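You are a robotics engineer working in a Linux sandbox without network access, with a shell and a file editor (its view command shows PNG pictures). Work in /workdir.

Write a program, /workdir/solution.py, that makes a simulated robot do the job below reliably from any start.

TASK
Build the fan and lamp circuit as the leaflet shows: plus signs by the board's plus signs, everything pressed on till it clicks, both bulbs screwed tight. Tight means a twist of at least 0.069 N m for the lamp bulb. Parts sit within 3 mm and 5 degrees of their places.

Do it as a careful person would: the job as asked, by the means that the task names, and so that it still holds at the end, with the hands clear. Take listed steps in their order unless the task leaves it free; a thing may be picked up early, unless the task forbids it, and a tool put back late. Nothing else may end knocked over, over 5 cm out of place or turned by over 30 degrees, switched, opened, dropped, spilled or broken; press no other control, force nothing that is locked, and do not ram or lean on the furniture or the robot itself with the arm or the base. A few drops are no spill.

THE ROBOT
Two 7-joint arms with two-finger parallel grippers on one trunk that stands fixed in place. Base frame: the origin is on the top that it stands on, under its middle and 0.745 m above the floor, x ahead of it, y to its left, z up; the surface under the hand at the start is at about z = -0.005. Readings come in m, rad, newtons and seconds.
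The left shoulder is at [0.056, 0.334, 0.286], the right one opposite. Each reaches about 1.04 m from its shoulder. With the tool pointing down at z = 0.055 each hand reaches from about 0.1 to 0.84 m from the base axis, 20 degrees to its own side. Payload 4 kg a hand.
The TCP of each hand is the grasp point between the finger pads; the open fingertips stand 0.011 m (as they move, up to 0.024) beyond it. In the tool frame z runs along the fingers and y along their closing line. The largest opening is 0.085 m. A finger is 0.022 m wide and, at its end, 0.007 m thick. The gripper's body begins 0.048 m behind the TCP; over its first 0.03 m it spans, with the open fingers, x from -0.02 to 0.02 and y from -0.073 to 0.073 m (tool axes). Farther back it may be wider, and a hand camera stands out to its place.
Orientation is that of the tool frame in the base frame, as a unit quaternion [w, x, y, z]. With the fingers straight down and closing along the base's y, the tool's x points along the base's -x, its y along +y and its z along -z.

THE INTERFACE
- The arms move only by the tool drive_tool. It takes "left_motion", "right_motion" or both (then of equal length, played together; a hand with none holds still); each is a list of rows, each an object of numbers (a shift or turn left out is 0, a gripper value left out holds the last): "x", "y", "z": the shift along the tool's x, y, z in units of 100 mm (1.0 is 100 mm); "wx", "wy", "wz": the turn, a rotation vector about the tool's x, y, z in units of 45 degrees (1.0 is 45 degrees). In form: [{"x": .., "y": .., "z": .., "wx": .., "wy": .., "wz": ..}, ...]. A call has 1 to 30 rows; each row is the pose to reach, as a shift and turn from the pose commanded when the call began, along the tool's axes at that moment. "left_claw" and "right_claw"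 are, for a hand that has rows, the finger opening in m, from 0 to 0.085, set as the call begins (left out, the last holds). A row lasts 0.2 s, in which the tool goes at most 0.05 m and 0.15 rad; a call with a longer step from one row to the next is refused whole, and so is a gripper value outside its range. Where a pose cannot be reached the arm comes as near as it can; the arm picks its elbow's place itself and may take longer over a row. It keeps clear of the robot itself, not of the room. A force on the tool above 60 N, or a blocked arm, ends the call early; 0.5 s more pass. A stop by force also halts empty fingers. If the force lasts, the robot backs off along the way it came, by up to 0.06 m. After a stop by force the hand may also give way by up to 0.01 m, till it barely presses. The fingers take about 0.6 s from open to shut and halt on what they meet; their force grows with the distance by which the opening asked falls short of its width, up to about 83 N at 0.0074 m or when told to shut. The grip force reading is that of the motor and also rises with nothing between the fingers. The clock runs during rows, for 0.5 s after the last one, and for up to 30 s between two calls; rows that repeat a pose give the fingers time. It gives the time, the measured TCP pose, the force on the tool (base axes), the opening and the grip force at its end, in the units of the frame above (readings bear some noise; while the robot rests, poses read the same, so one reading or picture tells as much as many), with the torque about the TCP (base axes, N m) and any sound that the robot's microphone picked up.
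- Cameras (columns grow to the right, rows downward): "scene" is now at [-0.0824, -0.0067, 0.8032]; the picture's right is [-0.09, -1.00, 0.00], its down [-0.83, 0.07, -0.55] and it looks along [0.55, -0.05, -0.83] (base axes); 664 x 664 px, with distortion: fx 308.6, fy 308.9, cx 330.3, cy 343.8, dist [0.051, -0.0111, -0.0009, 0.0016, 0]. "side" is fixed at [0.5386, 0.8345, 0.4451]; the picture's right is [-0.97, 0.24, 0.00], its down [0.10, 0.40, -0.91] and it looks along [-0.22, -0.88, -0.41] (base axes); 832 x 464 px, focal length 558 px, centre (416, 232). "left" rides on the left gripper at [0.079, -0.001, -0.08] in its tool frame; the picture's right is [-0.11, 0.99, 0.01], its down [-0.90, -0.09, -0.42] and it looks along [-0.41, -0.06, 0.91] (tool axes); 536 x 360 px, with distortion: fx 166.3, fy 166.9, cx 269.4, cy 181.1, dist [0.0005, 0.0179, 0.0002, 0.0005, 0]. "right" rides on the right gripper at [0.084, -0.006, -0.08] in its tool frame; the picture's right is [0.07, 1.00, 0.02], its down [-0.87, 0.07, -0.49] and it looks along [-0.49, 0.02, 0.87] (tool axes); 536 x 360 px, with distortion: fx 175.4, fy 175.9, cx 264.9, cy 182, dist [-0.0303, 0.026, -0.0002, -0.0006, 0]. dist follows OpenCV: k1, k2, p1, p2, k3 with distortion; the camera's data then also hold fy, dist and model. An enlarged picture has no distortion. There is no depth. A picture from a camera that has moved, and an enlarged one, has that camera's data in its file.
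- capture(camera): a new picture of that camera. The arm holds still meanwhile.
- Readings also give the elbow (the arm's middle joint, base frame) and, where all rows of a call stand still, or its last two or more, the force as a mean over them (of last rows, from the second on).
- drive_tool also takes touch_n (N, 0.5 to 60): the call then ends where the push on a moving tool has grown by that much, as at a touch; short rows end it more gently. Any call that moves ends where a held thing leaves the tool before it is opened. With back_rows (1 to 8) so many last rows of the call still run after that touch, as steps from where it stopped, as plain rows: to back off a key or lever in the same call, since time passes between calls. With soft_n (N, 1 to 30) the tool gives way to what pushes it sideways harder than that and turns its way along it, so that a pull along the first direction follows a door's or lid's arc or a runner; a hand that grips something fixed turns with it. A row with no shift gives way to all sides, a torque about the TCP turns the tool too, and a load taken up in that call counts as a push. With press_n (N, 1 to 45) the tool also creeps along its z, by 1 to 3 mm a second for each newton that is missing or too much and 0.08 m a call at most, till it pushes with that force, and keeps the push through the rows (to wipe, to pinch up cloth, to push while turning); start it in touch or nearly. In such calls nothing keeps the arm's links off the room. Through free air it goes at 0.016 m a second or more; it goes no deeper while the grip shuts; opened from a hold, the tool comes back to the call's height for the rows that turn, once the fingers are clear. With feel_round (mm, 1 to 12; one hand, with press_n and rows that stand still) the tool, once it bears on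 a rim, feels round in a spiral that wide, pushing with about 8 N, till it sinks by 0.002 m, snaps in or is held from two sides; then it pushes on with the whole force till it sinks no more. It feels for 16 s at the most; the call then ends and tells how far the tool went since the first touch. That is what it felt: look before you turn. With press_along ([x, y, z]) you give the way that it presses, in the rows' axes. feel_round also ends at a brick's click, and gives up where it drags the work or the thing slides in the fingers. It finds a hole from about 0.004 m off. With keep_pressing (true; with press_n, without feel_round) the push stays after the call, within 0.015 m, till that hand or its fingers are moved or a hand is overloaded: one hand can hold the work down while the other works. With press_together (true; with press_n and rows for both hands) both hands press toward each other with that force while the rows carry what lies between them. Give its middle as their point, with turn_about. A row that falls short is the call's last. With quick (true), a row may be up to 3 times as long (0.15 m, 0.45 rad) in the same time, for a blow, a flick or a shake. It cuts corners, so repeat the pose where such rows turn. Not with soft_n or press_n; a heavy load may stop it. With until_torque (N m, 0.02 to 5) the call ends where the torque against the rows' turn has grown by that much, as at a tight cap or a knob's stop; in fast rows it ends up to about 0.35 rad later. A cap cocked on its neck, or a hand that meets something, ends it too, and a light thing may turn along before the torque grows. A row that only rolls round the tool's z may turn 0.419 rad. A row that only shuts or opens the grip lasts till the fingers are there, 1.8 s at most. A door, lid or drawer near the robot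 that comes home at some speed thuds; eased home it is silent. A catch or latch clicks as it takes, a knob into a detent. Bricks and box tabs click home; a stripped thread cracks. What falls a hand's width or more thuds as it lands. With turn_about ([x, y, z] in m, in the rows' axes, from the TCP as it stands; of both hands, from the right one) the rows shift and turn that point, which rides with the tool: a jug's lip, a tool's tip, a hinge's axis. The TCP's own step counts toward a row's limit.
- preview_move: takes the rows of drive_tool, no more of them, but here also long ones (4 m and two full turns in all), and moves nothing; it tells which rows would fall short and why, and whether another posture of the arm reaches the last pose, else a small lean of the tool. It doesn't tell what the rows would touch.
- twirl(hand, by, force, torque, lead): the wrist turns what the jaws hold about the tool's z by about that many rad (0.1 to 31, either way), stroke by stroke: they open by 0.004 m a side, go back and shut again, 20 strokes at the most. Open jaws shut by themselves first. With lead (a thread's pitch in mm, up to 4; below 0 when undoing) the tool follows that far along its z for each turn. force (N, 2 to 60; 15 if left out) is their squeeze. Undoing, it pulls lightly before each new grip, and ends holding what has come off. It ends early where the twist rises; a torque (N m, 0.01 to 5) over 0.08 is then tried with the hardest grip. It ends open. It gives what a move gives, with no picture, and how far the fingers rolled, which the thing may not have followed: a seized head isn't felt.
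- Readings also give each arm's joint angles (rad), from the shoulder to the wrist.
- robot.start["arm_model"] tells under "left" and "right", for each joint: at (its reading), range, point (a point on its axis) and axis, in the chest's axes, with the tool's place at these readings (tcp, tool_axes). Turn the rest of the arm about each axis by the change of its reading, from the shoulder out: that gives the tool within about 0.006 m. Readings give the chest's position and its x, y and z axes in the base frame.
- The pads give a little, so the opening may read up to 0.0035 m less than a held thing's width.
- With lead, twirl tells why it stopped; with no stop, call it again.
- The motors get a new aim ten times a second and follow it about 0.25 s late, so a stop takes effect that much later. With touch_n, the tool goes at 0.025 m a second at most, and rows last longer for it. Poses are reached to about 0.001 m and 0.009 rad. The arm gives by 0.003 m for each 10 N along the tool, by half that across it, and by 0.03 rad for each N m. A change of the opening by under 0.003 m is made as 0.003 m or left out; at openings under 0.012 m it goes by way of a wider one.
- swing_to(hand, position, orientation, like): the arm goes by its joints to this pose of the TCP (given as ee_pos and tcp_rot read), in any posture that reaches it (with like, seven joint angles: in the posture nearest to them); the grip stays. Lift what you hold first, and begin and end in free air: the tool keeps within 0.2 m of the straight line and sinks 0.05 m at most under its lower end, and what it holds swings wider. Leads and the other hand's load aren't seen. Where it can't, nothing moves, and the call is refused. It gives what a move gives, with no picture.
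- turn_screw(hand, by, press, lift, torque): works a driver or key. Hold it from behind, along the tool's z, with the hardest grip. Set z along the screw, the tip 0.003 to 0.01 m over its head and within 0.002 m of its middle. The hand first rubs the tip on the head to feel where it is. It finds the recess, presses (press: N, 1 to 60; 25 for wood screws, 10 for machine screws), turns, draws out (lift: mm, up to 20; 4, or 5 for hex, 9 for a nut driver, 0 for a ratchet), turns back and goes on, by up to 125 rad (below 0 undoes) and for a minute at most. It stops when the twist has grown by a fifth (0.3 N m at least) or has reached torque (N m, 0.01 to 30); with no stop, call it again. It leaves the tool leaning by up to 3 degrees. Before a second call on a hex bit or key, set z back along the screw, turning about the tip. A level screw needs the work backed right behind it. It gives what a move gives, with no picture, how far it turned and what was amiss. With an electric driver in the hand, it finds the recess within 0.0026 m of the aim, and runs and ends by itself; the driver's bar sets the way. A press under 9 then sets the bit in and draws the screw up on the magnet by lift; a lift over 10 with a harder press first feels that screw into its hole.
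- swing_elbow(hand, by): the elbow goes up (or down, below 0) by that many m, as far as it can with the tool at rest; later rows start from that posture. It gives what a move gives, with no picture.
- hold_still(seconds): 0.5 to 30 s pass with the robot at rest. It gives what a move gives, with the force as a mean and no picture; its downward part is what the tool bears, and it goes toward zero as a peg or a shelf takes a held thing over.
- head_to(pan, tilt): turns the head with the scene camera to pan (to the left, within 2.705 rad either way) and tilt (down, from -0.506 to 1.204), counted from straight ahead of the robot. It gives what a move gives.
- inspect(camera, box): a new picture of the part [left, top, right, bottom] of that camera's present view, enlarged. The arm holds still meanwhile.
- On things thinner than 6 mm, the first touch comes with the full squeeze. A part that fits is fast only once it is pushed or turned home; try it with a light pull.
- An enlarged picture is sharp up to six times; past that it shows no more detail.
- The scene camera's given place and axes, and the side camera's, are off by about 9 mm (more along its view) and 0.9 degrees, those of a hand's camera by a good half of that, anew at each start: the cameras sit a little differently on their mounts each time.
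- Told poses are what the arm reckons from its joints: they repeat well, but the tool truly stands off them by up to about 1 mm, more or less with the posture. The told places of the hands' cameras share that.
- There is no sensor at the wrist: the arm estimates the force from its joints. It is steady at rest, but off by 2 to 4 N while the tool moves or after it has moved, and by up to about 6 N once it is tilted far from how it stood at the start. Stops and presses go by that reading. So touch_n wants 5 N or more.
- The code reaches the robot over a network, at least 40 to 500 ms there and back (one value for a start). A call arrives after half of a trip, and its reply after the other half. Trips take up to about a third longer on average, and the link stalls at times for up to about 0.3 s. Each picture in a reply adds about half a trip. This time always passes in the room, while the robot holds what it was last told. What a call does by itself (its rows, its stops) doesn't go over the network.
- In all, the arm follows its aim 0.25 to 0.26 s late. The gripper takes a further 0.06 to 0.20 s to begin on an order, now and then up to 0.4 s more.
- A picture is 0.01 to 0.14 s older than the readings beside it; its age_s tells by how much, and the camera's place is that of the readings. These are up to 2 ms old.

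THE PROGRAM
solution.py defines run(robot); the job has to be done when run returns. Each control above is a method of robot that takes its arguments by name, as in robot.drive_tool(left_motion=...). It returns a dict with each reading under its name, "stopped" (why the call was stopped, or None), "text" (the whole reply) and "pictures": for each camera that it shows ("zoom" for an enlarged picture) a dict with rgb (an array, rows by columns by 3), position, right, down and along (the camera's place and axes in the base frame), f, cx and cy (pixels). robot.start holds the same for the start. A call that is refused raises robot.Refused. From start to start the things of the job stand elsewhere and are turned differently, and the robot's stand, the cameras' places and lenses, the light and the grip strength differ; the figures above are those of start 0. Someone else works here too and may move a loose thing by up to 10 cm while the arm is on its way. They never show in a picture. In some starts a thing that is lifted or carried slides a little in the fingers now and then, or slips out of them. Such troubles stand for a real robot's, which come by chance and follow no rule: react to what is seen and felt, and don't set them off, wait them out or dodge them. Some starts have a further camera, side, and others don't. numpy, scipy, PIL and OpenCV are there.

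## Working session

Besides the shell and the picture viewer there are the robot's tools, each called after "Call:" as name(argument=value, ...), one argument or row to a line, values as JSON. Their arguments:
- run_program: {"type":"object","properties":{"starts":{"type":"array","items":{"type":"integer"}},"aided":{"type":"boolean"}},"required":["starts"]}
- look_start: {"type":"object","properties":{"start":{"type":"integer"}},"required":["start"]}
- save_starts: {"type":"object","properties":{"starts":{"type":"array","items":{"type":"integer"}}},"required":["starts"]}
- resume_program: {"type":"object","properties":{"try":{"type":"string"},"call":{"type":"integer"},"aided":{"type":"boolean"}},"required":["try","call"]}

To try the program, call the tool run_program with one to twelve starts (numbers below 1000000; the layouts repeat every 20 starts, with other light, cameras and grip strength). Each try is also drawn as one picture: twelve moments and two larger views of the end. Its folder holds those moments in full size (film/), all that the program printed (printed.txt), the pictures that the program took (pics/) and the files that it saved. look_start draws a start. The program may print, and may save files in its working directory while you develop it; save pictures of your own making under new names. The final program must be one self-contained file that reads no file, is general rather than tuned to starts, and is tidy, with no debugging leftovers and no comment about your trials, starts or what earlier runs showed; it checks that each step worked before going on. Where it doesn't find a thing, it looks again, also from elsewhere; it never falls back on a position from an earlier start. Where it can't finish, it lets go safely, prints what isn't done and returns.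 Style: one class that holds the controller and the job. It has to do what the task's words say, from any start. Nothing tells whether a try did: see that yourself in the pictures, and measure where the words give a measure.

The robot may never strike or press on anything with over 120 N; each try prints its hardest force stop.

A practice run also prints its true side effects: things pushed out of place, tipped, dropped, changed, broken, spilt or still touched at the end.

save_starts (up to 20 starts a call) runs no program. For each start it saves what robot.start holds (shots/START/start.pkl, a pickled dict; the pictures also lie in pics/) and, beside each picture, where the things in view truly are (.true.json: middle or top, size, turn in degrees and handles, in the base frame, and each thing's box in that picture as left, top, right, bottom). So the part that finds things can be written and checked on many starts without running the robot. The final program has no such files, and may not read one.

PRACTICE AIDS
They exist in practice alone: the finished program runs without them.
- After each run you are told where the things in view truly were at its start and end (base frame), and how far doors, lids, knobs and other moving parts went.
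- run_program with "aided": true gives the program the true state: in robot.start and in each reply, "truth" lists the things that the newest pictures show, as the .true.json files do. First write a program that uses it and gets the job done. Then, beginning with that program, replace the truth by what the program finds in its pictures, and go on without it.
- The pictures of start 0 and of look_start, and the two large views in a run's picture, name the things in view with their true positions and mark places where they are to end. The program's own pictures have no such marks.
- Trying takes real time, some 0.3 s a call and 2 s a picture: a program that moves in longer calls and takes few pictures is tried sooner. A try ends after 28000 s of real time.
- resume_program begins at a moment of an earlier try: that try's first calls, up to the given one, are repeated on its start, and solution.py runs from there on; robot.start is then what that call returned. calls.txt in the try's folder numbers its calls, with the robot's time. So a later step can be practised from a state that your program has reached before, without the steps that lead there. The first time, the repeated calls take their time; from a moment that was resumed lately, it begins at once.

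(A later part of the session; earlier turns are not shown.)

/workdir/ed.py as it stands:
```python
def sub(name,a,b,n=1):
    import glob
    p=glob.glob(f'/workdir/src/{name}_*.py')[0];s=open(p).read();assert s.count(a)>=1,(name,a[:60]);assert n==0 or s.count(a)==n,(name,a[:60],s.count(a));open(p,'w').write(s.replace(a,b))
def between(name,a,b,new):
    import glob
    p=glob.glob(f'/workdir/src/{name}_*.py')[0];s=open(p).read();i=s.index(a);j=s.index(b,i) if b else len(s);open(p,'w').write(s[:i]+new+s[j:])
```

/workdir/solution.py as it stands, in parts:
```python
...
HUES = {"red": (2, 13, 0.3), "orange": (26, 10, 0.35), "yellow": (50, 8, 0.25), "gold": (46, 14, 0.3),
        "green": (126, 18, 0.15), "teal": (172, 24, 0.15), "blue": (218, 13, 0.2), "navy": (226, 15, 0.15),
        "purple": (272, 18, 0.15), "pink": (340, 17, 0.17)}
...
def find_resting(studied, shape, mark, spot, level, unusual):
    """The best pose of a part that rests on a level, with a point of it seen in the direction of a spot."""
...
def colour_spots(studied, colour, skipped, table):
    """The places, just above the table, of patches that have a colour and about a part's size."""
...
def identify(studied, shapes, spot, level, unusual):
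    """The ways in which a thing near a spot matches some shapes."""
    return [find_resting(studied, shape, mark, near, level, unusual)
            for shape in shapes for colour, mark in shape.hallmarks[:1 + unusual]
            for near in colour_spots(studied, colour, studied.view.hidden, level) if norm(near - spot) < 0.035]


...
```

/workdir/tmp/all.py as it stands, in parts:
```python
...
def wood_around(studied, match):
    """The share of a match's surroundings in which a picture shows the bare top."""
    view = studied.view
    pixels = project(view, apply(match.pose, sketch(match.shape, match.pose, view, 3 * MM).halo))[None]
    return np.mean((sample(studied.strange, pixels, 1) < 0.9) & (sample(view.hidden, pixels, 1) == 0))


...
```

```bash
cd /workdir && cat src/m_control.py src/o_plan.py
```

```text
# ---------------------------------------------------------------- the controller and the job


class CircuitBuilder:
    """Moves the arms, looks, and builds the circuit. A step that fails raises RuntimeError."""

    def __init__(self, robot):
        self.robot, self.state = robot, robot.start
        self.arms = {hand: make_arm(robot.start["arm_model"][hand], robot.start["chest position"])
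                     for hand in HANDS}
        self.lenses = {hand: robot.capture(camera=hand)["pictures"][hand] for hand in HANDS}
        self.told_mounts = {hand: inv(self.tool(hand)) @ camera_pose(self.lenses[hand]) for hand in HANDS}
        self.mounts = dict(self.told_mounts)
        self.room = Record(table=0.0, walls=[], leaflet=None, boxes=[], studs=None, bare=None, clutter=None)
        self.board = None
        self.palettes = {hand: None for hand in HANDS}
        self.overviews, self.sights = [], []
        self.parts, self.to_do = [], list(STEPS)
        self.last_seen, self.known_ways = {}, {}
        self.sounds, self.tried, self.mishaps = set(), [], []
        self.held = {hand: None for hand in HANDS}
        self.aims = {hand: self.tool(hand) for hand in HANDS}
        self.random = np.random.default_rng(0)

    # ------------------------------------------------------------ readings

    def call(self, control, **arguments):
        """Runs a control that moves the robot, and keeps its readings."""
        try:
            self.state = getattr(self.robot, control)(**arguments)
        except self.robot.Refused as refusal:
            raise RuntimeError(f"{control} was refused: {refusal}") from None
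        for line in self.state["text"].splitlines():
            if line.startswith("heard:"):
                self.sounds.update(re.findall("[a-z]+", line))
        return self.state

    def tool(self, hand):
        rotation = Rotation.from_quat(np.roll(self.state[f"{hand}_tcp_rot"], -1))
        return pose_of(rotation.as_matrix(), self.state[f"{hand}_ee_pos"])

    def angles(self, hand):
        return np.array(self.state[f"{hand}_joint angles"])

    def opening(self, hand):
        return self.state[f"{hand}_grip_width"]

    def force(self, hand):
        return np.array(self.state[f"{hand}_wrist_force"])

    # ------------------------------------------------------------ clearances

    def hand_balls(self, hand, opening=None):
        """The gripper in its tool frame; as it is now, with its load, unless an opening is given."""
        balls = gripper_balls(self.opening(hand) if opening is None else opening, self.mounts[hand][:3, 3])
        held = self.held[hand]
        if opening is None and held:
            shape = held.part.shape
            balls = np.vstack([balls, np.c_[apply(held.pose, shape.middles), norm(shape.halves, axis=1)]])
        return balls

    def arm_balls(self, hand, angles, opening=None):
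        """Arm and gripper in the base frame, for one or several postures."""
        places, _, tools = forward(self.arms[hand], angles)
        balls = self.hand_balls(hand, opening)
        points = np.concatenate([arm_points(places, tools), carried(tools, balls)], 1)
        return np.c_[points.reshape(-1, 3), np.tile(np.r_[ARM_RADII, balls[:, 3]], len(tools))]

    def trunk_balls(self):
        return np.vstack([MAST] + [arm.column for arm in self.arms.values()])

    def hand_gap(self, hand, tools, opening=None):
        """The gripper's clearance from the room and the trunk at tool poses."""
        balls = self.hand_balls(hand, opening)
        points = carried(tools, balls)
        return (np.minimum(room_gap(self.room, points), ball_gap(points, self.trunk_balls())) - balls[:, 3]).min(1)

    def arm_gap(self, hand, angles):
        """The arm's clearance from the room, the trunk and its own hand in postures."""
        places, _, tools = forward(self.arms[hand], angles)
        points = arm_points(places, tools)
        gaps = np.minimum(room_gap(self.room, points), points[..., 2] - self.room.table - 0.03)
        gaps = np.minimum(gaps, ball_gap(points, np.vstack([MAST, self.arms[OTHER[hand]].column])))
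        gaps[:, -4:] = np.minimum(gaps[:, -4:], ball_gap(points[:, -4:], self.arms[hand].column))
        return (gaps - ARM_RADII).min(1)

    def travel_gap(self, hand, angles, other=None):
        """Clearance of arm and hand from everything, the things on the table and other balls too."""
        balls = self.hand_balls(hand)
        tools = forward(self.arms[hand], angles)[2]
        height = (carried(tools, balls)[..., 2] - balls[:, 3]).min(1) - self.room.table - LOW_THINGS
        gaps = np.min([self.arm_gap(hand, angles), self.hand_gap(hand, tools) - 0.015, height], 0)
        if other is not None:
            own = self.arm_balls(hand, angles)
            gaps = np.minimum(gaps, (ball_gap(own[:, :3], other) - own[:, 3]).reshape(len(tools), -1).min(1) - 0.015)
        return gaps

    def ways_through(self, hand, tools):
        """The costs and the joint angles of all clear ways to pass through tool poses."""
        arm = self.arms[hand]
        chain = [postures(arm, tools[0])]
        if not len(chain[0]) or not in_reach(arm, np.array(tools)).all():
            return np.zeros(0), np.zeros((0, len(tools), 7))
        costs = np.zeros(len(chain[0]))
        for tool in tools[1:]:
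            angles, missed = converge(arm, chain[-1], tool, 4)
            costs += np.where(missed < MM, np.abs(angles - chain[-1]).max(1) ** 2, np.inf)
            chain.append(angles)
        for angles in chain:
            gap, play = self.arm_gap(hand, angles), limit_room(arm, angles).min(1)
            costs += np.where((gap > 0.015) & (play > 0.03), 0, np.inf)
            costs += 4 * shortfall(gap, 0.08) + 2 * shortfall(play, 0.3) + shortfall(np.abs(angles[:, 5]), 0.25)
        return costs[np.isfinite(costs)], np.stack(chain, 1)[np.isfinite(costs)]

    def best_posture(self, hand, tools, near):
        """The cost and the joint angles of the best way to pass through tool poses; else None."""
        costs, chains = self.ways_through(hand, tools)
        costs = costs + swing_cost(chains[:, 0], near)
        return (costs.min(), chains[costs.argmin()]) if len(costs) else None

    # ------------------------------------------------------------ moving

    def find_path(self, hand, goal, other):
        """Postures that lead to a goal on clear, straight lines in joint space; else None."""
        arm, start = self.arms[hand], self.angles(hand)
        end_gaps = self.travel_gap(hand, [start, goal], other)

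        def clear(angles):
            margin = np.min([gap - 3 * MM + 0.03 * np.abs(angles - end).max(1)
                             for gap, end in zip(end_gaps, (start, goal))], 0)
            return self.travel_gap(hand, angles, other) >= np.minimum(margin, min(0.025, end_gaps.max() - 3 * MM))

        def joins(one, other):
            return clear(joint_line(one, other)).all()

        if joins(start, goal):
            return [start, goal]
        ends, nodes = forward(arm, [start, goal])[2][:, :3, 3], [start, goal]
        for share, rise in product(np.linspace(0, 1, 5), (0.05, 0.15)):
            angles = start + share * (goal - start)
            tool = pose_of(forward(arm, angles)[2][0, :3, :3], [1 - share, share] @ ends + rise * Z)
            nodes.append(converge(arm, angles, tool, 4)[0][0])
        for spread in (0.6, 0.9, 1.2, 1.2, 1.2):
            scatter = np.linspace(0.1, spread, 150)[:, None] * self.random.normal(size=(150, 7))
            extra = start + np.clip(self.random.uniform(-0.2, 1.2, (150, 1)), 0, 1) * (goal - start) + scatter
            extra = np.clip(extra, arm.limits[:, 0] + 0.1, arm.limits[:, 1] - 0.1)
            tools = forward(arm, extra)[2]
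            nodes += list(extra[clear(extra) & in_reach(arm, tools) & (tools[:, 2, 2] < 0)][:45])
            path = shortest_path(np.array(nodes), lambda one, other: limit_room(arm, other).min() > 0.02 and joins(one, other))
            if path:
                return path
        return None

    def swing_tool(self, hand, tool, like):
        """One swing to a tool pose; tells whether the robot took it."""
        quaternion = np.roll(Rotation.from_matrix(tool[:3, :3]).as_quat(), 1)
        try:
            reply = self.call("swing_to", hand=hand, position=tool[:3, 3].tolist(), orientation=quaternion.tolist(),
                              like=like.tolist())
        except RuntimeError:
            return False
        self.aims[hand] = self.tool(hand) if reply["stopped"] else tool
        if reply["stopped"]:
            raise RuntimeError(reply["stopped"])
        return True

    def swing(self, hand, goal):
        """Follows a straight line in joint space, in pieces that keep the tool near a straight line."""
        line = joint_line(self.angles(hand), goal)
        tools = forward(self.arms[hand], line)[2]
        done = 0
        while done < len(line) - 1:
            end = max(end for end in range(done + 1, len(line)) if nearly_straight(tools[done:end + 1, :3, 3]))
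            while not self.swing_tool(hand, tools[end], line[end]):
                if end == done + 1:
                    raise RuntimeError("the arm can't swing that way")
                end = (done + end + 1) // 2
            done = end

    def travel(self, hand, goal, later=()):
        """Takes an arm to a posture; the other arm first makes way for this and for later postures."""
        idle = OTHER[hand]
        path = self.find_path(hand, goal, None)
        if path is None:
            raise RuntimeError("there is no clear path")
        swept = self.arm_balls(hand, np.vstack([joint_line(*ends, 0.25) for ends in zip(path, path[1:])] + [*later]))
        other = self.arm_balls(idle, self.angles(idle))
        if (ball_gap(other[:, :3], swept) - other[:, 3]).min() < 0.07:
            self.make_way(idle, swept)
            path = self.find_path(hand, goal, self.arm_balls(idle, self.angles(idle)))
            if path is None:
                raise RuntimeError("the other arm is in the way")
        for angles in path[1:]:
            self.swing(hand, angles)

    def make_way(self, hand, swept):
        """Parks an arm well away from some balls."""
        arm, options = self.arms[hand], []
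        outward = np.sign(arm.shoulder[1])
        for bearing, (distance, height) in product(np.arange(-45, 91, 15) * DEG * outward, PARKING):
            tool = shift(arm.shoulder * [1, 1, 0]) @ turn(bearing * Z) @ shift([distance, 0, height]) @ DOWN
            for roll in (0, -outward * np.pi / 2):
                rolled = turn_about(tool, roll * Z)
                found = self.best_posture(hand, [rolled], self.angles(hand))
                if found and self.hand_gap(hand, rolled[None])[0] > 0.03:
                    balls = self.arm_balls(hand, found[1][0])
                    apart = (ball_gap(balls[:, :3], swept) - balls[:, 3]).min()
                    options.append((found[0] + 20 * shortfall(apart, 0.2), found[1][0]))
        other = self.arm_balls(OTHER[hand], self.angles(OTHER[hand]))
        for _, goal in sorted(options, key=first)[:5]:
            path = self.find_path(hand, goal, other)
            if path:
                for angles in path[1:]:
                    self.swing(hand, angles)
                return

    def drive(self, hand, step, stride=0.03, rest=0, opening=None, **options):
        """Moves the tool straight by a pose given in its own frame, then rests for some rows."""
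        way, twist = step[:3, 3], rotation_vector(step)
        count = int(np.clip(np.ceil(max(norm(way) / stride, norm(twist) / 0.12)), 1, 30 - rest))
        shares = np.minimum(np.arange(1, count + rest + 1) / count, 1)
        rows = shares[:, None] * np.r_[way / 0.1, twist / (45 * DEG)]
        options[f"{hand}_motion"] = [dict(zip(("x", "y", "z", "wx", "wy", "wz"), row)) for row in rows.tolist()]
        if opening is not None:
            options[f"{hand}_claw"] = float(np.clip(opening, 0, WIDEST))
        reply = self.call("drive_tool", **options)
        self.aims[hand] = self.tool(hand) if reply["stopped"] or "press_n" in options else self.aims[hand] @ step
        return reply

    def reach(self, hand, target, **options):
        """Moves the tool straight to a pose through free air."""
        reply = self.drive(hand, inv(self.aims[hand]) @ target, **options)
        if reply["stopped"]:
            raise RuntimeError(reply["stopped"])
        if norm((self.tool(hand) - target)[:3, 3]) > 4 * MM:
            raise RuntimeError("the arm falls short")

    def slide(self, hand, way, **options):
        """Shifts the tool along base axes."""
        return self.drive(hand, shift(way @ self.tool(hand)[:3, :3]), **options)

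    def set_fingers(self, hand, opening):
        return self.drive(hand, np.eye(4), opening=opening)

    # ------------------------------------------------------------ looking

    def picture(self, hand, box):
        """An undistorted picture of part of a hand camera's view, with the robot masked out."""
        shot = self.robot.inspect(camera=hand, box=[int(round(edge)) for edge in box])["pictures"]["zoom"]
        tool = camera_pose(shot) @ inv(self.told_mounts[hand])
        view = Record(hand=hand, tool=tool, pose=tool @ self.mounts[hand], rgb=np.asarray(shot["rgb"]), f=shot["f"],
                      centre=np.array([shot["cx"], shot["cy"]]), hidden=np.zeros(shot["rgb"].shape[:2], np.uint8),
                      palette=self.palettes[hand])
        arms = [self.arm_balls(side, self.angles(side), self.opening(side)) for side in HANDS]
        balls = np.vstack([self.trunk_balls(), *arms])
        paint_balls(view.hidden, view, balls[norm(balls[:, :3] - view.pose[:3, 3], axis=1) > 1.3 * balls[:, 3]])
        return view

    def look(self, hand, points):
        """The closest picture that shows some base-frame points."""
        lens = self.lenses[hand]
        size = np.array(lens["rgb"].shape[1::-1])
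        local = apply(inv(self.tool(hand) @ self.mounts[hand]), points)
        flat = np.clip(local[:, :2] / np.maximum(local[:, 2:], MM), -2, 2)
        square = (flat**2).sum(1, keepdims=True)
        near, far = lens.get("dist", (0, 0))[:2]
        pixels = flat * (1 + near * square + far * square**2) * lens["f"] + [lens["cx"], lens["cy"]]
        pixels = np.clip(pixels, 0, size)
        half = size / 2 * np.clip((np.ptp(pixels, axis=0) / size).max(), 1 / 6, 1)
        middle = np.clip((pixels.min(0) + pixels.max(0)) / 2, half, size - half)
        return self.picture(hand, [*(middle - half), *(middle + half)])

    def look_wide(self, hand):
        return self.picture(hand, [0, 0, *self.lenses[hand]["rgb"].shape[1::-1]])

    def aim(self, hands, eyes, target, side=(0, 0, 0)):
        """Points a camera at a target from one of some places, earlier ones first; gives its hand.

        The camera is to stand out from the gripper toward the given side, if that can be done.
        """
        options = []
        for hand, (rank, eye) in product(hands, enumerate(eyes)):
            way = unit(target - eye)
            facing = shift(eye) @ turn(unit(np.cross(way, Z)) * np.arccos(-way[2])) @ DOWN
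            tools = np.array([facing @ turn(roll * Z) @ turn(-ABOVE_FINGERS * X) @ inv(self.mounts[hand])
                              for roll in np.arange(0, 360, 30) * DEG])
            for tool in tools[self.hand_gap(hand, tools) > 0.03]:
                found = self.best_posture(hand, [tool], self.angles(hand))
                if found and self.travel_gap(hand, found[1])[0] > 0.015:
                    options.append((found[0] + 0.3 * rank + 2 * tool[2, 2] - 3 * tool[:3, 0] @ side, hand, found[1][0]))
        for _, hand, angles in sorted(options, key=first)[:3]:
            if self.find_path(hand, angles, None):
                self.travel(hand, angles)
                return hand
        return None

    def go_home(self, hand, roll=0.0):
        """Raises a hand over its side of the table, with the elbow above the shoulder."""
        arm = self.arms[hand]
        tool = shift([0.31, 0.6 * arm.shoulder[1], 0.37]) @ turn(-np.sign(arm.shoulder[1]) * roll * Z) @ DOWN
        angles = postures(arm, tool)
        off = norm((forward(arm, angles)[0][:, 3] - arm.shoulder)[:, :2], axis=1)
        self.travel(hand, angles[(30 * off + (np.abs(angles - self.angles(hand)) * JOINT_WEIGHTS).sum(1)).argmin()])

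    # ------------------------------------------------------------ choosing grasps
    # A hold is a hand round a part in some pose; a move is two holds with the same hand and grasp.

    def things_gap(self, points, skipped=None):
        """Distance from the board and its studs, the base plates and all parts but one."""
        low, high = points.reshape(-1, 3).min(0) - 0.1, points.reshape(-1, 3).max(0) + 0.1
        near = [part for part in self.parts if part is not skipped and (low < middle_of(part)).all()
                and (middle_of(part) < high).all()]
        gaps = [box_gap(points, *box) for box in self.room.boxes] + [part_gap(part, points) for part in near]
        return np.min([ball_gap(points, self.room.studs), *gaps], 0)

    def finger_room(self, hand, part, tools, opening):
        """How much more clearance than it needs a hand has at tool poses, and on its way down to them."""
        balls = self.hand_balls(hand, opening)
        points = carried(tools, balls)
        needed = balls[:, 3] + np.where(balls[:, 3] < 8 * MM, 1.2 * MM, 5 * MM)
        heights = points[..., 2] - needed - self.room.table
        low = heights.min(0) < 0.1
        gaps = [(self.things_gap(points[:, low], part) - needed[low]).min(1), np.where(heights.min(1) > 0, 1, -1)]
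        gaps += [self.hand_gap(hand, shift(rise * Z) @ tools, opening) - 5 * MM for rise in (0, HOVER / 2, HOVER)]
        return np.min(gaps, 0)

    def holds(self, hand, part, poses, grasps, pressing=False):
        """The clear holds of a part in some poses, the best first. Pressing wants a firm and upright hold."""
        steepest, easy, weight = (STEEPEST, EASY_LEAN, 1)
        if pressing:
            steepest, easy, weight = STEEPEST_PRESS * ("bulb" not in part.shape.kind), EASY_PRESS, 10
        holds, grasps = [], {id(grasp): grasp for grasp in grasps}.values()
        for width in {grasp.width for grasp in grasps}:
            pairs = [(pose, grasp) for pose in poses for grasp in grasps if grasp.width == width]
            tools = np.array([pose @ grasp.pose for pose, grasp in pairs])
            usable = (lean_of(tools) < steepest + DEG) & (np.abs(tools[:, 2, 1]) < 0.48)
            usable &= in_reach(self.arms[hand], tools) & in_reach(self.arms[hand], shift(HOVER * Z) @ tools)
            if not usable.any():
                continue
            gaps = np.array([self.finger_room(hand, part, tools[usable], width + play) for play in FINGER_PLAYS])
            costs = np.where(gaps > 0, 3 * shortfall(gaps, 6 * MM), np.inf) + 6 * shortfall(FINGER_PLAYS, 0.016)[:, None]
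            for index, cost, play in zip(np.flatnonzero(usable), costs.min(0), FINGER_PLAYS[costs.argmin(0)]):
                if np.isfinite(cost):
                    pose, grasp = pairs[index]
                    cost += 2 * sum(other.hand == hand and norm((other.tool - tools[index]) * [1, 1, 1, 15]) < 0.4
                                    for other in self.mishaps)
                    holds.append(Record(hand=hand, pose=pose, grasp=grasp, tool=tools[index], opening=width + play,
                                        cost=cost + weight * grasp.cost + (lean_of(tools[index]) / easy) ** 1.5))
        return sorted(holds, key=cost_of)

    def sequence_cost(self, holds):
        """What it costs one arm to go through some holds; infinite if it can't."""
        costs, angles = np.zeros(1), self.angles(holds[0].hand)[None]
        for hold in holds:
            key = hold.hand, tuple(np.round(hold.tool, 4).flat)
            if key not in self.known_ways:
                self.known_ways[key] = self.ways_through(hold.hand, [shift(HOVER * Z) @ hold.tool, hold.tool])
            own, chains = self.known_ways[key]
            if not len(own):
                return np.inf
            costs = (costs[:, None] + swing_cost(angles[:, None], chains[:, 0])).min(0) + own + hold.cost
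            angles = chains[:, 0]
        return costs.min()

    def best_move(self, starts, ends):
        """The cheapest move from one of some holds to one of others, as its cost and the two holds."""
        pairs = [(start, end) for start in starts for end in ends if start.hand == end.hand and start.grasp is end.grasp]
        best = NO_MOVE
        for start, end in sorted(pairs, key=lambda pair: sum(map(cost_of, pair))):
            if start.cost + end.cost + 1 < best[0]:
                best = min(best, (self.sequence_cost([start, end]), start, end), key=first)
        return best

    def best_holds(self, holds, count):
        """For each hand, the best few of some holds that its arm can take."""
        chosen = []
        for hand in HANDS:
            rated = []
            for hold in holds:
                if hold.hand == hand and (len(rated) < count or hold.cost + 0.5 < rated[count - 1][0]):
                    rated = sorted([*rated, (self.sequence_cost([hold]), hold)], key=first)
            chosen += [hold for cost, hold in rated[:count] if np.isfinite(cost)]
        return chosen

    def free_spots(self, part, goal):
        """Bare places on the table, well apart, with the roomy ones on the part's way first."""
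        bare = ndimage.binary_erosion(self.room.bare, iterations=8)[::4, ::4]
        spots = level_grid(MAP_LOW, MAP_HIGH, self.room.table, MAP_CELL)[::4, ::4][bare]
        gaps = np.min([self.things_gap(spots, part), room_gap(self.room, spots) - 0.02,
                       ball_gap(spots, self.trunk_balls()) - 0.04], 0)
        reach = np.min([np.abs(norm((spots - arm.shoulder)[:, :2], axis=1) - 0.45) for arm in self.arms.values()], 0)
        costs = 3 * norm(spots - middle_of(part), axis=1) + norm(spots - goal, axis=1) + 20 * reach**2
        costs += np.where(gaps > part.shape.radius + 0.02, 4 * shortfall(gaps, 0.11), np.inf)
        while np.isfinite(costs).any():
            spot = spots[costs.argmin()]
            yield spot
            costs[norm(spots - spot, axis=1) < 0.055] = np.inf

    def best_stopover(self, part, starts, tilts, onward, goal):
        """The cheapest move to a free spot where a part rests with some tilt and one of some holds can take it on."""
        starts = self.best_holds([hold for hold in starts
                                  if lean_of(np.array(tilts) @ hold.grasp.pose).min() < STEEPEST + DEG], 4)
        options = []
        for spot in islice(self.free_spots(part, goal), 40 * bool(starts)):
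            poses = [shift(spot) @ turn(yaw * DEG * Z) @ resting(part.shape, tilt)
                     for tilt in tilts for yaw in range(0, 360, 30)]
            downs, ups = ([hold for hand in HANDS for hold in self.holds(
                hand, part, poses, [hold.grasp for hold in holds if hold.hand == hand])] for holds in (starts, onward))
            for up in ups:
                up.cost += min(hold.cost for hold in onward if hold.hand == up.hand and hold.grasp is up.grasp)
            best = NO_MOVE
            for pose in poses:
                any_way = not part.shape.symmetry and pose[2, 2] > 0.99
                later = sorted((up for up in ups if up.pose is pose or any_way), key=cost_of)[:4]
                cost, start, down = self.best_move(starts, [hold for hold in downs if hold.pose is pose and later])
                if start and cost + later[0].cost < best[0]:
                    best = min(best, (cost + min(self.sequence_cost([up]) for up in later), start, down), key=first)
            options += [best] * bool(best[1])
            if len(options) == 4:
                break
        return min(options, key=first, default=NO_MOVE)

    def holds_now(self, part):
        grasps = grasps_of(part.shape.kind, part.shape.scale)
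        return [hold for hand in HANDS for hold in self.holds(hand, part, [part.pose], grasps)]

    def plan(self, part, goal):
        """The next move that brings a part toward its place, as two holds, and whether it ends there."""
        shape, self.known_ways = part.shape, {}
        grasps, starts = grasps_of(shape.kind, shape.scale), self.holds_now(part)
        goals = [goal @ turn(yaw * DEG * Z) for yaw in range(0, 360, 30 if is_round(shape) else shape.symmetry)]
        ends = [hold for hand in HANDS for hold in self.holds(hand, part, goals, grasps, pressing=True)]
        direct = self.best_move(starts, ends)
        if direct[0] < 2 * STOPOVER_COST:
            return *direct[1:], True
        ends = self.best_holds(ends, 2)
        if not ends:
            raise RuntimeError("its place is out of reach")
        move = self.best_stopover(part, starts, [np.eye(4)], ends, goal[:3, 3])
        if direct[0] < move[0] + STOPOVER_COST:
            return *direct[1:], True
        least, most = (0, 85) if shape.kind == "fan" else (52, 62)
        righting = [Record(hand=hand, grasp=grasp, cost=0) for hand in HANDS for grasp in grasps
                    if least <= abs(grasp.lean) / DEG <= most]
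        for tilts in halfway_tilts(shape.kind):
            if move[1] is None:
                move = self.best_stopover(part, starts, tilts, righting, goal[:3, 3])
        return *move[1:], False
```

```bash
cd /workdir && cat src/d_parts.py src/f_grasp.py; ls runs/021_start123/*.pkl | grep '/s' ; cat lg lb endst.py
```

```text
# ---------------------------------------------------------------- the parts
# Millimetres of a kit at scale 1. A part's origin is the middle of its underside; x runs along it,
# toward its plus sign if it has one. It is made of convex pieces, of which the first is its body.


def cuboid(start, end, width, low, high):
    return np.array(list(product((start, end), (-width / 2, width / 2), (low, high))), float)


def lathe(*profile, x=0.0):
    """An upright round piece, from pairs of radius and height."""
    angles = np.arange(16) * np.pi / 8
    return np.array([[x + radius * np.cos(angle), radius * np.sin(angle), height]
                     for radius, height in profile for angle in angles])


def barrel(start, end, radius, height):
    return lathe((radius, start), (radius, end), x=height)[:, ::-1]


def blade(angle):
    outline = ((6, 3.0), (19.5, 7.4), (25, 7.3), (29.7, 2.0))
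    corners = [[x, y, 5.2 + rise + 0.28 * y] for x, half in outline for y in (-half, half) for rise in (0, 1)]
    return apply(turn(angle * Z), corners)


def block(colour, *pieces):
    rivets = [("gold", lathe((3.4, 16), (3.4, 16.5), x=x)) for x in (-18.2, 18.2)]
    return [(colour, cuboid(-23.8, 23.8, 21.7, 0, 15.8)), *pieces, *rivets, *SOCKETS]


def bulb(colour):
    dome = lathe((9.5, 10), (10, 17), (9.1, 22), (6.5, 26.7), (3, 29.3))
    return [(colour, dome), ("steel", lathe((11, 0), (11, 10)))]


SOCKETS = [("any", lathe((3, -0.1), (3, 0), x=side * STUD_SPACING / 2)) for side in (-1, 1)]
POST = ("gold", lathe((4.9, 16), (4.9, 24.7)))
PIECES = {
    "bridge": block("blue", ("gold", cuboid(-15, 15, 5, 16, 16.4))),
    "fuse": block("white", ("steel", barrel(-9.7, 9.7, 2.3, 19))),
    "diode": block("purple", ("black", barrel(-9, 6, 3, 19)), ("red", cuboid(6, 16, 18, 16, 16.2)),
                   ("white", cuboid(9.5, 12.5, 10.5, 16, 16.4))),
    "resistor": block("yellow", ("any", barrel(-8, 8, 3.3, 19))),
    "buzzer": block("black", ("black", lathe((9.2, 16), (9.2, 27)))),
    "capacitor": block("teal", ("navy", lathe((6.7, 16), (6.7, 32)))),
    "red lamp": block("red", POST),
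    "green lamp": block("green", POST),
    "motor": block("orange", ("steel", lathe((10.1, 16), (10.1, 40.6))), ("steel", lathe((1.4, 40.6), (1.4, 51)))),
    "red bulb": bulb("red"),
    "green bulb": bulb("green"),
    "fan": [("pink", lathe((7.5, 0), (7.5, 21), (4.2, 25.8)))] + [("pink", blade(k * 120 * DEG)) for k in range(3)],
    "power pack": [("steel", cuboid(-30, 30, 34, 0, 30)), ("black", cuboid(-27.5, 10, 30, 30, 30.2)),
                   ("red", cuboid(10, 27.5, 30, 30, 30.2)), ("white", cuboid(12, 25.6, 4, 30, 30.4)),
                   ("white", cuboid(16.8, 20.8, 13.6, 30, 30.4)), ("white", cuboid(-25.5, -12, 4, 30, 30.4)), *SOCKETS],
}
SYMMETRY = {"diode": 360, "power pack": 360, "fan": 120, "red bulb": 0, "green bulb": 0}  # degrees; else 180
PACKED_LYING = ("motor", "capacitor", "red bulb", "green bulb")
BULB_LEAN = 98 * DEG  # a bulb on its side rests on collar and dome


def piece_edges(corners, hull):
    """Points along a convex piece's edges, with each edge's direction and the normals of its two faces."""
    rows = []
    for face, others in enumerate(hull.neighbors):
        for skip, other in enumerate(others):
            normals = hull.equations[[face, other], :3]
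            if face < other and normals[0] @ normals[1] < 0.999:
                start, end = corners[np.delete(hull.simplices[face], skip)]
                count = int(norm(end - start) / (1.5 * MM) + 0.5)
                rows += [np.r_[start + (k + 0.5) / count * (end - start), unit(end - start), normals.ravel()]
                         for k in range(count)]
    return np.reshape(rows, (-1, 4, 3))


@lru_cache(None)
def shape_of(kind, scale):
    """All that is needed to draw a part and to keep clear of it, in metres."""
    colours, pieces = zip(*[(colour, corners * scale) for colour, corners in PIECES[kind]])
    hulls = [ConvexHull(piece) for piece in pieces]
    planes = [np.unique(np.round(hull.equations, 7), axis=0) for hull in hulls]
    middles = np.array([(piece.min(0) + piece.max(0)) / 2 for piece in pieces])
    corners, telling = np.vstack(pieces), (colours.index("red"), 0) if kind == "power pack" else (0,)
    return Record(
        kind=kind, scale=scale, colours=colours, pieces=pieces, corners=corners, middle=middles[0],
        radius=norm(corners - middles[0], axis=1).max(), symmetry=SYMMETRY.get(kind, 180),
        middles=middles, halves=np.array([np.ptp(piece, axis=0) / 2 for piece in pieces]),
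        hallmarks=[(colours[piece], middles[piece]) for piece in telling],
        planes=np.vstack(planes), starts=np.cumsum([0] + [len(rows) for rows in planes[:-1]]),
        edges=np.vstack([piece_edges(*pair) for pair in zip(pieces, hulls)]))


def middle_of(part):
    return apply(part.pose, part.shape.middle)


def top_of(part):
    return apply(part.pose, part.shape.corners)[:, 2].max()


def part_gap(part, points):
    """Signed distance from the boxes round a part's pieces."""
    local = (points - part.pose[:3, 3]) @ part.pose[:3, :3]
    beyond = np.abs(local[..., None, :] - part.shape.middles) - part.shape.halves
    return (norm(np.maximum(beyond, 0), axis=-1) + np.minimum(beyond.max(-1), 0)).min(-1)


def resting(shape, tilt):
    """The pose of a tilted part that rests on the level z = 0, with its middle over the origin."""
    return shift(np.r_[-apply(tilt, shape.middle)[:2], -apply(tilt, shape.corners)[:, 2].min()]) @ tilt


@lru_cache(None)
def rest_tilts(kind):
    """The ways up in which a part lies still: on those faces of its hull that are under its middle of mass."""
    if "bulb" in kind:
        return [turn(angle * X) for angle in (0, BULB_LEAN, -BULB_LEAN)]
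    pieces = [corners for _, corners in PIECES[kind] if np.ptp(corners[:, 2]) > 1]
    mass = np.average([piece.mean(0) for piece in pieces], 0, [ConvexHull(piece).volume for piece in pieces])
    planes = np.unique(np.round(ConvexHull(np.vstack(pieces)).equations, 5), axis=0)
    downs = []
    for plane in planes[np.argsort(-planes @ [*mass, 1])]:
        foot = mass - plane @ [*mass, 1] * plane[:3]
        if (planes @ [*foot, 1]).max() < 0.005 and all(down @ plane[:3] < np.cos(22 * DEG) for down in downs):
            downs.append(plane[:3])
    return [turn(np.arccos(-down[2]) * unit(np.cross(Z, down) + 1e-9 * X)) for down in downs]


def halfway_tilts(kind):
    """Groups of tilts at which a part may be set down on its way to standing. Let go at a slant, the fan rights itself."""
    if kind == "fan":
        return [[turn(-angle * DEG * Y) @ turn(k * 120 * DEG * Z) for k in range(3)] for angle in (25, 40, 127)]
    groups = [[tilt for tilt in rest_tilts(kind) if abs(tilt[2, :3] @ axis) > 0.98] for axis in (Y, X)]
    return [tilts for tilts in groups if tilts]


def rest_poses(shape, unusual):
    """The ways in which a part may lie and that look different, at headings all round."""
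    poses = []
    for tilt in rest_tilts(shape.kind):
        level = abs(tilt[2, 2]) > 0.99
        usual = tilt[2, 2] > 0.99 or (abs(tilt[2, 1]) > 0.98 and shape.kind in PACKED_LYING)
        if (usual or unusual) and (level or (heading(tilt[2]) / DEG + 1) % 360 < (shape.symmetry or 180)):
            yaws = range(0, (shape.symmetry or 1) if level else 360, 15)
            poses += [turn(yaw * DEG * Z) @ resting(shape, tilt) for yaw in yaws]
    return poses


def tumbled_poses(shape):
    """Poses at all kinds of tilts and headings, with the part's middle at the origin."""
    rolls = range(0, 181 if shape.symmetry in (0, 180) else 360, 45)
    return [turn(yaw * DEG * Z) @ turn(pitch * DEG * Y) @ turn(roll * DEG * X) @ shift(-shape.middle)
            for yaw, pitch, roll in product(range(0, 360, 20), (-70, -35, 0, 35, 70), rolls)]


def cast(shape, eye, ways):
    """How far rays go, in their own lengths, till they meet a part, and which piece they meet."""
    rates = (ways @ shape.planes[:, :3].T + 1e-12).astype(np.float32)
    lengths = (-shape.planes @ np.r_[eye, 1]).astype(np.float32) / rates
    enter = np.maximum.reduceat(np.where(rates < 0, lengths, -np.inf), shape.starts, axis=1)
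    leave = np.minimum.reduceat(np.where(rates > 0, lengths, np.inf), shape.starts, axis=1)
    enter[enter > leave] = np.inf
    return enter.min(1), enter.argmin(1)


def sketch(shape, pose, view, spacing):
    """What a camera sees of a part: points on its pieces, just outside it and on its edges."""
    eye = apply(inv(pose), view.pose[:3, 3])
    toward = unit(shape.middle - eye)
    across = unit(np.cross(toward, [0.8, 0.5, 0.03]))
    steps = np.arange(-shape.radius - 5 * MM, shape.radius + 5 * MM, spacing)[:, None]
    grid = (shape.middle + steps * across + steps[:, None] * np.cross(toward, across)).reshape(-1, 3)
    depths, pieces = cast(shape, eye, grid - eye)
    hit = np.isfinite(depths)
    away = ndimage.distance_transform_edt(~hit.reshape(len(steps), -1)).ravel() * spacing
    facing = (shape.edges[:, 2:] * (eye - shape.edges[:, :1])).sum(2) > 0
    crease = (shape.edges[:, 2] * shape.edges[:, 3]).sum(1) < 0.5
    edges = shape.edges[(facing[:, 0] != facing[:, 1]) | (facing.all(1) & crease)]
    edges = edges[cast(shape, eye, edges[:, 0] - eye)[0] > 1 - 0.1 * MM / norm(eye)]
    return Record(surface=eye + (grid[hit] - eye) * depths[hit, None], pieces=pieces[hit], edges=edges[:, :2],
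                  halo=grid[(away > 1.2 * spacing) & (away < 2 * spacing + MM)])


# ---------------------------------------------------------------- grasps and the leaflet's steps

PAD_HALF = 11 * MM
HOVER = 0.11  # the hand comes and goes this far above a grasp
FINGER_PLAYS = np.array([16, 11, 7]) * MM  # the fingers come down opened by this much more than a part's width
STEEPEST, EASY_LEAN, STEEPEST_PRESS, EASY_PRESS = np.array([60, 35, 40, 15]) * DEG
GUARD = 10  # newtons at which a careful move stops
TIGHT = 0.15  # N m; well over the least twist that the task asks for
CLICKS = {"snap", "click"}
ATTEMPTS = 14
STOPOVER_COST, NO_MOVE = 3.0, (np.inf, None, None)
PITCHES = (0, 10, 20, 30, 40, 55, 90, 125)
ROLLS = (0, 15, 30, 45, 50, 55, 60, 75, 90, 105, 120, 130, 145, 165, 180)
PINCH = 6 * MM  # how far the fingertips overlap a part where there is no room for more
BLADE_TOP, BLADE_PINCH = 7.5, (15, 0, 5.7)  # on the fan at scale 1
STEPS = (
    ("bridge", "middle bridge"), ("bridge", "corner bridge"), ("bridge", "near bridge"),
    ("diode", "diode"), ("fuse", "fuse"), ("resistor", "left resistor"), ("resistor", "right resistor"),
    ("buzzer", "buzzer"), ("capacitor", "capacitor"), ("red lamp", "left lamp"), ("green lamp", "right lamp"),
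    ("motor", "motor"), ("red bulb", "left lamp"), ("green bulb", "right lamp"), ("fan", "motor"),
    ("power pack", "power pack"),
)
# Heights above the board, at scale 1, at which a part's underside first touches and at which it is home.
HEIGHTS = {"red bulb": (25, 16), "green bulb": (25, 16), "fan": (52, 42)}
BLOCK_HEIGHTS = (9, 0)


def is_round(shape):
    return shape.kind in HEIGHTS


def deep_tips(lean, half, low, high):
    """Where the fingertips go to be as deep as keeps them off the faces that a part may rest on."""
    sink, spread = PAD_HALF * np.abs([np.sin(lean), np.cos(lean)])
    height = low + sink + (2.2 * MM if abs(lean) > 40 * DEG else 3.5 * MM)
    if abs(lean) > 122 * DEG:
        height = min(height + 2 * spread, high - 2.2 * MM - sink)
    return [-np.sign(lean) * min(sink, max(half - 2.2 * MM - spread, 0)), 0, height]


@lru_cache(None)
def grasps_of(kind, scale):
    """Tool poses in a part's frame. Mere pinches, and those by the ends or by top and underside, cost more."""
    shape, grasps = shape_of(kind, scale), []
    halves = shape.halves[1 if "bulb" in kind else 0]
    for yaw in range(0, 360, 30 if is_round(shape) else 90):
        by_ends = yaw % 180 == 90 and kind != "fan"
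        half, width = halves[int(by_ends)], 2 * halves[1 - by_ends]
        leans = np.array(ROLLS if by_ends else PITCHES) * DEG
        ways = [(lean, deep_tips(lean, half, BLADE_TOP * scale * (kind == "fan"), 2 * halves[2]), 0)
                for lean in np.unique([leans, -leans]) if kind != "fan" or abs(lean) < 45 * DEG]
        if not is_round(shape):
            ways += [(lean, [(half - PINCH) * np.sin(lean), 0, halves[2] + (halves[2] - PINCH) * np.cos(lean)], 2.5)
                     for lean in np.arange(-90, 181, 90) * DEG]
        elif kind == "fan" and yaw % 120 == 0:
            ways += [(lean * DEG, np.multiply(BLADE_PINCH, scale), 2.5) for lean in (80, 95, 135)]
        for lean, tips, cost in ways:
            pose = turn(yaw * DEG * Z) @ shift(tips) @ turn(lean * Y) @ DOWN @ shift(-fingertip(width) * Z)
            grasps.append(Record(pose=pose, width=width, lean=lean, cost=cost + 0.7 * (by_ends > is_round(shape))))
    height = shape.corners[:, 2].max()
    for yaw, roll in product((-22, 0, 22, 158, 180, 202) * (kind != "fan"), (0, np.pi)):
        pose = shift(height / 2 * Z) @ turn(yaw * DEG * Z) @ turn(90 * DEG * X) @ turn(roll * Z)
        pose = pose @ shift((2.5 * MM - fingertip(height)) * Z)
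        grasps.append(Record(pose=pose, width=height, lean=90 * DEG, cost=4))
    return grasps


def lean_of(tools):
    """The angle between the fingers and straight down."""
    return np.arccos(np.clip(-tools[..., 2, 2], -1, 1))


def cost_of(option):
    return option.cost
runs/021_start123/s0194.pkl
runs/021_start123/s0292.pkl
runs/021_start123/s0337.pkl
runs/021_start123/s0404.pkl
#!/bin/bash
# brief log: lg run [from-pattern]
d=$(ls -d /workdir/runs/$1* | tail -1)
grep -v " picture " $d/log.txt | awk '!/^  #/ || /STOP|heard|REFUSED/' | sed -E 's/stopped in row [0-9]+ \((left|right) hand\): //; s/it sank and bears again, or is held from two sides/sank/; s/the (left|right) tool went/went/; s/d=\[0.0,0.0,0.0\] //' | cut -c1-${2:-260}
#!/bin/bash
./lg $1 ${2:-200} | grep -vE "^ (review False|SEAT.*snap|SITS)|^SAVED|feel_round=4.*snap|^END|touch_n=7.*STOP touch|twirl|measure off [01]" | sed -E 's/ play 16//g; s/ shown 1.00//; s/array//g; s/; trying again//; s/ +/ /g; s/lean //g; s/np.float64//g'
import re,glob,sys,numpy as np
for d in sorted(glob.glob(f'runs/{sys.argv[1]}_*')):
    L=open(d+'/log.txt').read().split('\n');n=lambda l:np.array(re.findall(r'-?\d+\.?\d*',l),float)
    E=[n(l)[:3] for l in L if l.startswith('END') and 'fan' not in l and 'bulb' not in l];S=[n(l)[:3] for l in L if l.startswith(' SEAT') and 'snap' in l]
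    print(d[-3:],len(E),np.mean(E,0).round(1) if E else '',np.median(S,0).round(1),np.std(S,0)[:2].round(1))
```

```bash
cd /workdir && python - <<'E'
from ed import *
between('e','def identify(','def map_clutter','''def identify(studied, shapes, spot, level, unusual):
    """The ways in which a thing near a spot matches some shapes. A grey one has to lie in the open."""
    matches = [find_resting(studied, shape, mark, near, level, unusual)
               for shape in shapes for colour, mark in shape.hallmarks[:1 + unusual]
               for near in colour_spots(studied, colour, studied.view.hidden, level) if norm(near - spot) < 0.035]
    return [match for match in matches if match.shape.colours[0] in HUES or wood_around(studied, match) > 0.6]


''')
E
cat src/*.py > solution.py && python -c "import solution" && cat src/a_geometry.py
```

```text
"""Builds the fan and lamp circuit with two arms, guided by the hand cameras.

The board's printed pattern gives the scale of the kit and calibrates both cameras. Parts are
found by colour and measured by fitting their shapes. A part that lies on its side, or that no
single grasp can take to its place, is first set down upright on a free spot and gripped anew.
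"""
import heapq
import re
from functools import lru_cache, partial
from itertools import islice, product
from types import SimpleNamespace as Record

import cv2
import numpy as np
from numpy.linalg import inv, norm
from scipy import ndimage
from scipy.optimize import least_squares
from scipy.spatial import ConvexHull
from scipy.spatial.transform import Rotation

MM = 0.001
DEG = np.pi / 180
HANDS = ("left", "right")
OTHER = {"left": "right", "right": "left"}
X, Y, Z = np.eye(3)
DOWN = np.diag([-1.0, 1.0, -1.0, 1.0])


# ---------------------------------------------------------------- poses


def pose_of(rotation, position):
    pose = np.eye(4)
    pose[:3, :3], pose[:3, 3] = rotation, position
    return pose


def shift(vector):
    return pose_of(np.eye(3), vector)


def turn(vector):
    return pose_of(cv2.Rodrigues(np.array(vector, float))[0], 0.0)


def turn_about(pose, vector):
    """A pose turned on the spot, about base axes."""
    return pose_of(turn(vector)[:3, :3] @ pose[:3, :3], pose[:3, 3])


def nudge(step):
    """The pose made of a shift (first three numbers) and a rotation vector (last three)."""
    return shift(step[:3]) @ turn(step[3:6])


def rotation_vector(pose):
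    return Rotation.from_matrix(pose[:3, :3]).as_rotvec()


def apply(pose, points):
    return np.asarray(points) @ pose[:3, :3].T + pose[:3, 3]


def unit(vectors):
    return vectors / np.maximum(norm(vectors, axis=-1, keepdims=True), 1e-12)


def heading(vector):
    return np.arctan2(vector[1], vector[0])


def first(items):
    return items[0]


def shortfall(value, wanted):
    """A penalty that is 0 from the wanted value on and 1 at zero."""
    return np.maximum(1 - value / wanted, 0) ** 2


def box_gap(points, pose, half):
    """Signed distance from a box, given by the pose of its middle and its half sizes."""
    beyond = np.abs((points - pose[:3, 3]) @ pose[:3, :3]) - half
    return norm(np.maximum(beyond, 0), axis=-1) + np.minimum(beyond.max(-1), 0)


def rod(start, end, radius, count):
    """Balls (x, y, z, radius) in a row."""
    return np.c_[np.linspace(start, end, count), np.full(count, radius)]


def carried(tools, balls):
    """The middles of tool-frame balls at each of several tool poses."""
    return balls[:, :3] @ tools[:, :3, :3].transpose(0, 2, 1) + tools[:, None, :3, 3]


def ball_gap(points, balls):
    """Distance from the nearest of some balls."""
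    flat = points.reshape(-1, 3)
    square = (flat**2).sum(1)[:, None] + (balls[:, :3] ** 2).sum(1) - 2 * flat @ balls[:, :3].T
    return (np.sqrt(np.maximum(square, 0)) - balls[:, 3]).min(1).reshape(points.shape[:-1])


# ---------------------------------------------------------------- the robot's shape

MAST = np.vstack([
    [[0, 0, 0.02, 0.066], [-0.11, 0, 0.82, 0.1]],
    rod([-0.09, -0.013, 0.098], [0.066, -0.013, 0.098], 0.023, 7),
    rod([-0.09, 0.013, 0.098], [0.066, 0.013, 0.098], 0.023, 7),
    rod([0, 0, 0.1], [-0.14, 0, 0.72], 0.032, 16),
])
UPPER_ARM = (np.linspace(0.17, 1, 6), [0.06, 0.06, 0.06, 0.06, 0.06, 0.072])
FOREARM = (np.linspace(0.2, 1, 5), [0.058, 0.052, 0.048, 0.05, 0.06])
WRIST = (np.array([0.2, 0.36]), [0.048, 0.044])
ARM_RADII = np.r_[UPPER_ARM[1], FOREARM[1], WRIST[1]]
JOINT_WEIGHTS = np.array([1, 1, 1, 1, 0.7, 0.8, 0.5])
WIDEST = 0.085
ABOVE_FINGERS = 14 * DEG  # a hand camera's free view is centred this far above its axis
LOW_THINGS = 0.07  # the board with its parts is no higher than this
PARKING = ((0.3, 0.37), (0.2, 0.42))  # distances from the shoulder, and heights


def make_arm(model, chest):
    """The arm's joints and tool in the base frame, with all readings at zero."""
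    motion, points, axes = shift(chest), [], []
    for point, axis, angle in zip(np.array(model["point"]), unit(np.array(model["axis"])), model["at"]):
        points.append(apply(motion, point))
        axes.append(np.round(motion[:3, :3] @ axis))
        motion = motion @ shift(point) @ turn(-angle * axis) @ shift(-point)
    tool = motion @ pose_of(np.transpose(model["tool_axes"]), model["tcp"])
    tool[:3, :3] = np.round(tool[:3, :3])
    shoulder = np.r_[points[0][:2], points[1][2]]
    return Record(
        points=np.array(points), axes=np.array(axes), tool=tool, limits=np.array(model["range"]),
        shoulder=shoulder, lengths=np.diff([points[1][2], points[3][2], points[5][2], tool[2, 3]]),
        column=np.vstack([rod(shoulder * [1, 1, 0.05], shoulder * [1, 1, 0.8], 0.052, 7),
                          np.r_[shoulder, 0.072]]))


def forward(arm, angles):
    """Joint places, joint axes and tool poses for rows of joint angles."""
    angles = np.atleast_2d(angles)
    frame = np.tile(np.eye(3), (len(angles), 1, 1))
    place = np.tile(arm.points[0], (len(angles), 1))
    places, axes = [], []
    links = np.diff(np.vstack([arm.points, arm.tool[:3, 3]]), axis=0)
    for axis, link, angle in zip(arm.axes, links, angles.T[:, :, None, None]):
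        places.append(place)
        axes.append(frame @ axis)
        skew = np.array([[0, -axis[2], axis[1]], [axis[2], 0, -axis[0]], [-axis[1], axis[0], 0]])
        frame = frame @ (np.eye(3) + np.sin(angle) * skew + (1 - np.cos(angle)) * (skew @ skew))
        place = place + frame @ link
    tools = np.tile(np.eye(4), (len(angles), 1, 1))
    tools[:, :3, :3], tools[:, :3, 3] = frame @ arm.tool[:3, :3], place
    return np.stack(places, 1), np.stack(axes, 1), tools


def converge(arm, angles, tool, rounds=3):
    """Moves each row of joint angles the shortest way to a tool pose; also gives what is missed."""
    angles = np.atleast_2d(angles)
    for remaining in range(rounds, -1, -1):
        places, axes, tools = forward(arm, angles)
        twist = Rotation.from_matrix(tool[:3, :3] @ tools[:, :3, :3].transpose(0, 2, 1)).as_rotvec()
        error = np.c_[tool[:3, 3] - tools[:, :3, 3], 0.3 * twist]
        if remaining:
            rates = np.concatenate([np.cross(axes, tools[:, None, :3, 3] - places), 0.3 * axes], 2)
            gram = rates.transpose(0, 2, 1) @ rates + 2e-5 * np.eye(6)
            angles = angles + (rates @ np.linalg.solve(gram, error[..., None]))[..., 0]
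    return angles, norm(error, axis=1)


def ball_joint_angles(frames):
    """Both sets of z-y-z angles that give some rotations."""
    first = np.arctan2(frames[:, 1, 2], frames[:, 0, 2])
    middle = np.arccos(np.clip(frames[:, 2, 2], -1, 1))
    last = np.arctan2(frames[:, 2, 1], -frames[:, 2, 0])
    return np.c_[first, middle, last], np.c_[first + np.pi, -middle, last + np.pi]


def elbow_bend(arm, tools):
    """The elbow angle that tool poses call for."""
    upper, fore, hand = arm.lengths
    span = norm(tools[..., :3, 3] - hand * tools[..., :3, 2] - arm.shoulder, axis=-1)
    return np.arccos(np.clip((span**2 - upper**2 - fore**2) / (2 * upper * fore), -1, 1))


def in_reach(arm, tools):
    bend = elbow_bend(arm, tools)
    return (bend > 0.42) & (bend < arm.limits[3, 1] - 0.035)


def limit_room(arm, angles):
    return np.minimum(angles - arm.limits[:, 0], arm.limits[:, 1] - angles)


def postures(arm, tool):
    """Joint angles that reach a tool pose, with the elbow at places round its circle."""
    if not in_reach(arm, tool):
        return np.zeros((0, 7))
    upper, fore, hand = arm.lengths
    bend = elbow_bend(arm, tool)
    reach = tool[:3, 3] - hand * tool[:3, 2] - arm.shoulder
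    along = unit(reach)
    across = unit(np.cross(along, Z))
    swivel = np.arange(-105, 106, 15)[:, None] * DEG
    lift = np.arctan2(fore * np.sin(bend), upper + fore * np.cos(bend))
    outward = np.cos(swivel) * np.cross(across, along) + np.sin(swivel) * across
    bone = np.cos(lift) * along + np.sin(lift) * outward
    hinge = np.cross(outward, along)
    elbow = np.stack([np.cross(hinge, bone), hinge, bone], 2)
    wrist = (elbow @ turn(bend * Y)[:3, :3]).transpose(0, 2, 1) @ tool[:3, :3] @ arm.tool[:3, :3].T
    angles = np.vstack([np.c_[first, np.full(len(swivel), bend), last]
                        for first in ball_joint_angles(elbow) for last in ball_joint_angles(wrist)])
    angles = (angles + np.pi) % (2 * np.pi) - np.pi
    unwound = np.abs(angles[:, 0] + angles[:, 2]) <= np.pi
    angles, missed = converge(arm, angles * arm.axes.sum(1), tool, 2)
    return angles[unwound & (missed < MM) & (limit_room(arm, angles).min(1) > 0.03)]


def swing_cost(start, goal):
    return 0.25 * (np.abs(goal - start) * JOINT_WEIGHTS).sum(-1)


def joint_line(start, goal, step=0.05):
    return np.linspace(start, goal, int((np.abs(goal - start) * np.sqrt(JOINT_WEIGHTS)).max() / step) + 2)


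def shortest_path(nodes, joins):
    """A short way through postures from the first to the second, by steps that pass a test; else None."""
    lengths = norm((nodes[:, None] - nodes) * JOINT_WEIGHTS, axis=2)
    queue, parents = [(0.0, 0.0, 0, 0)], {}
    while queue and 1 not in parents:
        _, length, node, parent = heapq.heappop(queue)
        if node not in parents and (node == 0 or joins(nodes[parent], nodes[node])):
            parents[node] = parent
            for step in {1, *np.argsort(lengths[node])[:25]}:
                so_far = length + 0.3 + lengths[node, step]
                heapq.heappush(queue, (so_far + 1.5 * lengths[step, 1], so_far, step, node))
    path = [1]
    while parents.get(path[0], path[0]) != path[0]:
        path.insert(0, parents[path[0]])
    return list(nodes[path]) if path[0] == 0 else None


def nearly_straight(track):
    """Whether a track keeps near the line between its ends, as one swing must."""
    off = norm(track - np.linspace(track[0], track[-1], len(track)), axis=1).max()
    return off < 0.15 and track[:, 2].min() > track[[0, -1], 2].min() - 0.035


def arm_points(places, tools):
    """The middles of the balls (radii: ARM_RADII) that stand for an arm."""
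    joints = [places[:, 1], places[:, 3], places[:, 5], tools[:, :3, 3]]
    return np.concatenate([start[:, None] + link[0][:, None] * (end - start)[:, None] for start, end, link
                           in zip(joints, joints[1:], (UPPER_ARM, FOREARM, WRIST))], 1)


def fingertip(opening):
    """How far the fingertips stand beyond the TCP."""
    return np.sqrt((57.15 * MM) ** 2 - (opening / 2 - 5.2 * MM) ** 2) - 32.7 * MM


def gripper_balls(opening, camera):
    """Balls that stand for the fingers, the gripper's body and its cameras, in the tool frame."""
    tip, half = fingertip(opening) / MM, opening / 2 / MM
    side = [[x, half + 3.5, tip - 3.5, 4] for x in (-7.5, 0, 7.5)]
    side += [[x, half + 6.5, tip - back, 7.5] for x in (-5, 5) for back in (12, 22, 32)]
    side += [[x, half + out, tip - back, 10] for x in (-6, 6) for out, back in ((8, 44), (23, 50))]
    side += [[x, half / 2 + 10, tip - 68, 13] for x in (-9, 9)]
    side += [[0, half / 2 + 43, tip - 73, 15], [0, 61, tip - 97, 15], [0, 20, -72, 24],
             [-42, 10, -94, 18], [52, 26, -150, 27]]
    middle = [[0, 0, -65, 24], [0, 0, -118, 42], [0, 0, -155, 42], [-42, 0, -110, 22], [52, 0, -116, 15],
              [55, 0, -150, 24], [*(camera / MM - 20 * Z), 24]]
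    return np.vstack([side, np.multiply(side, [1, -1, 1, 1]), middle]) * MM
```

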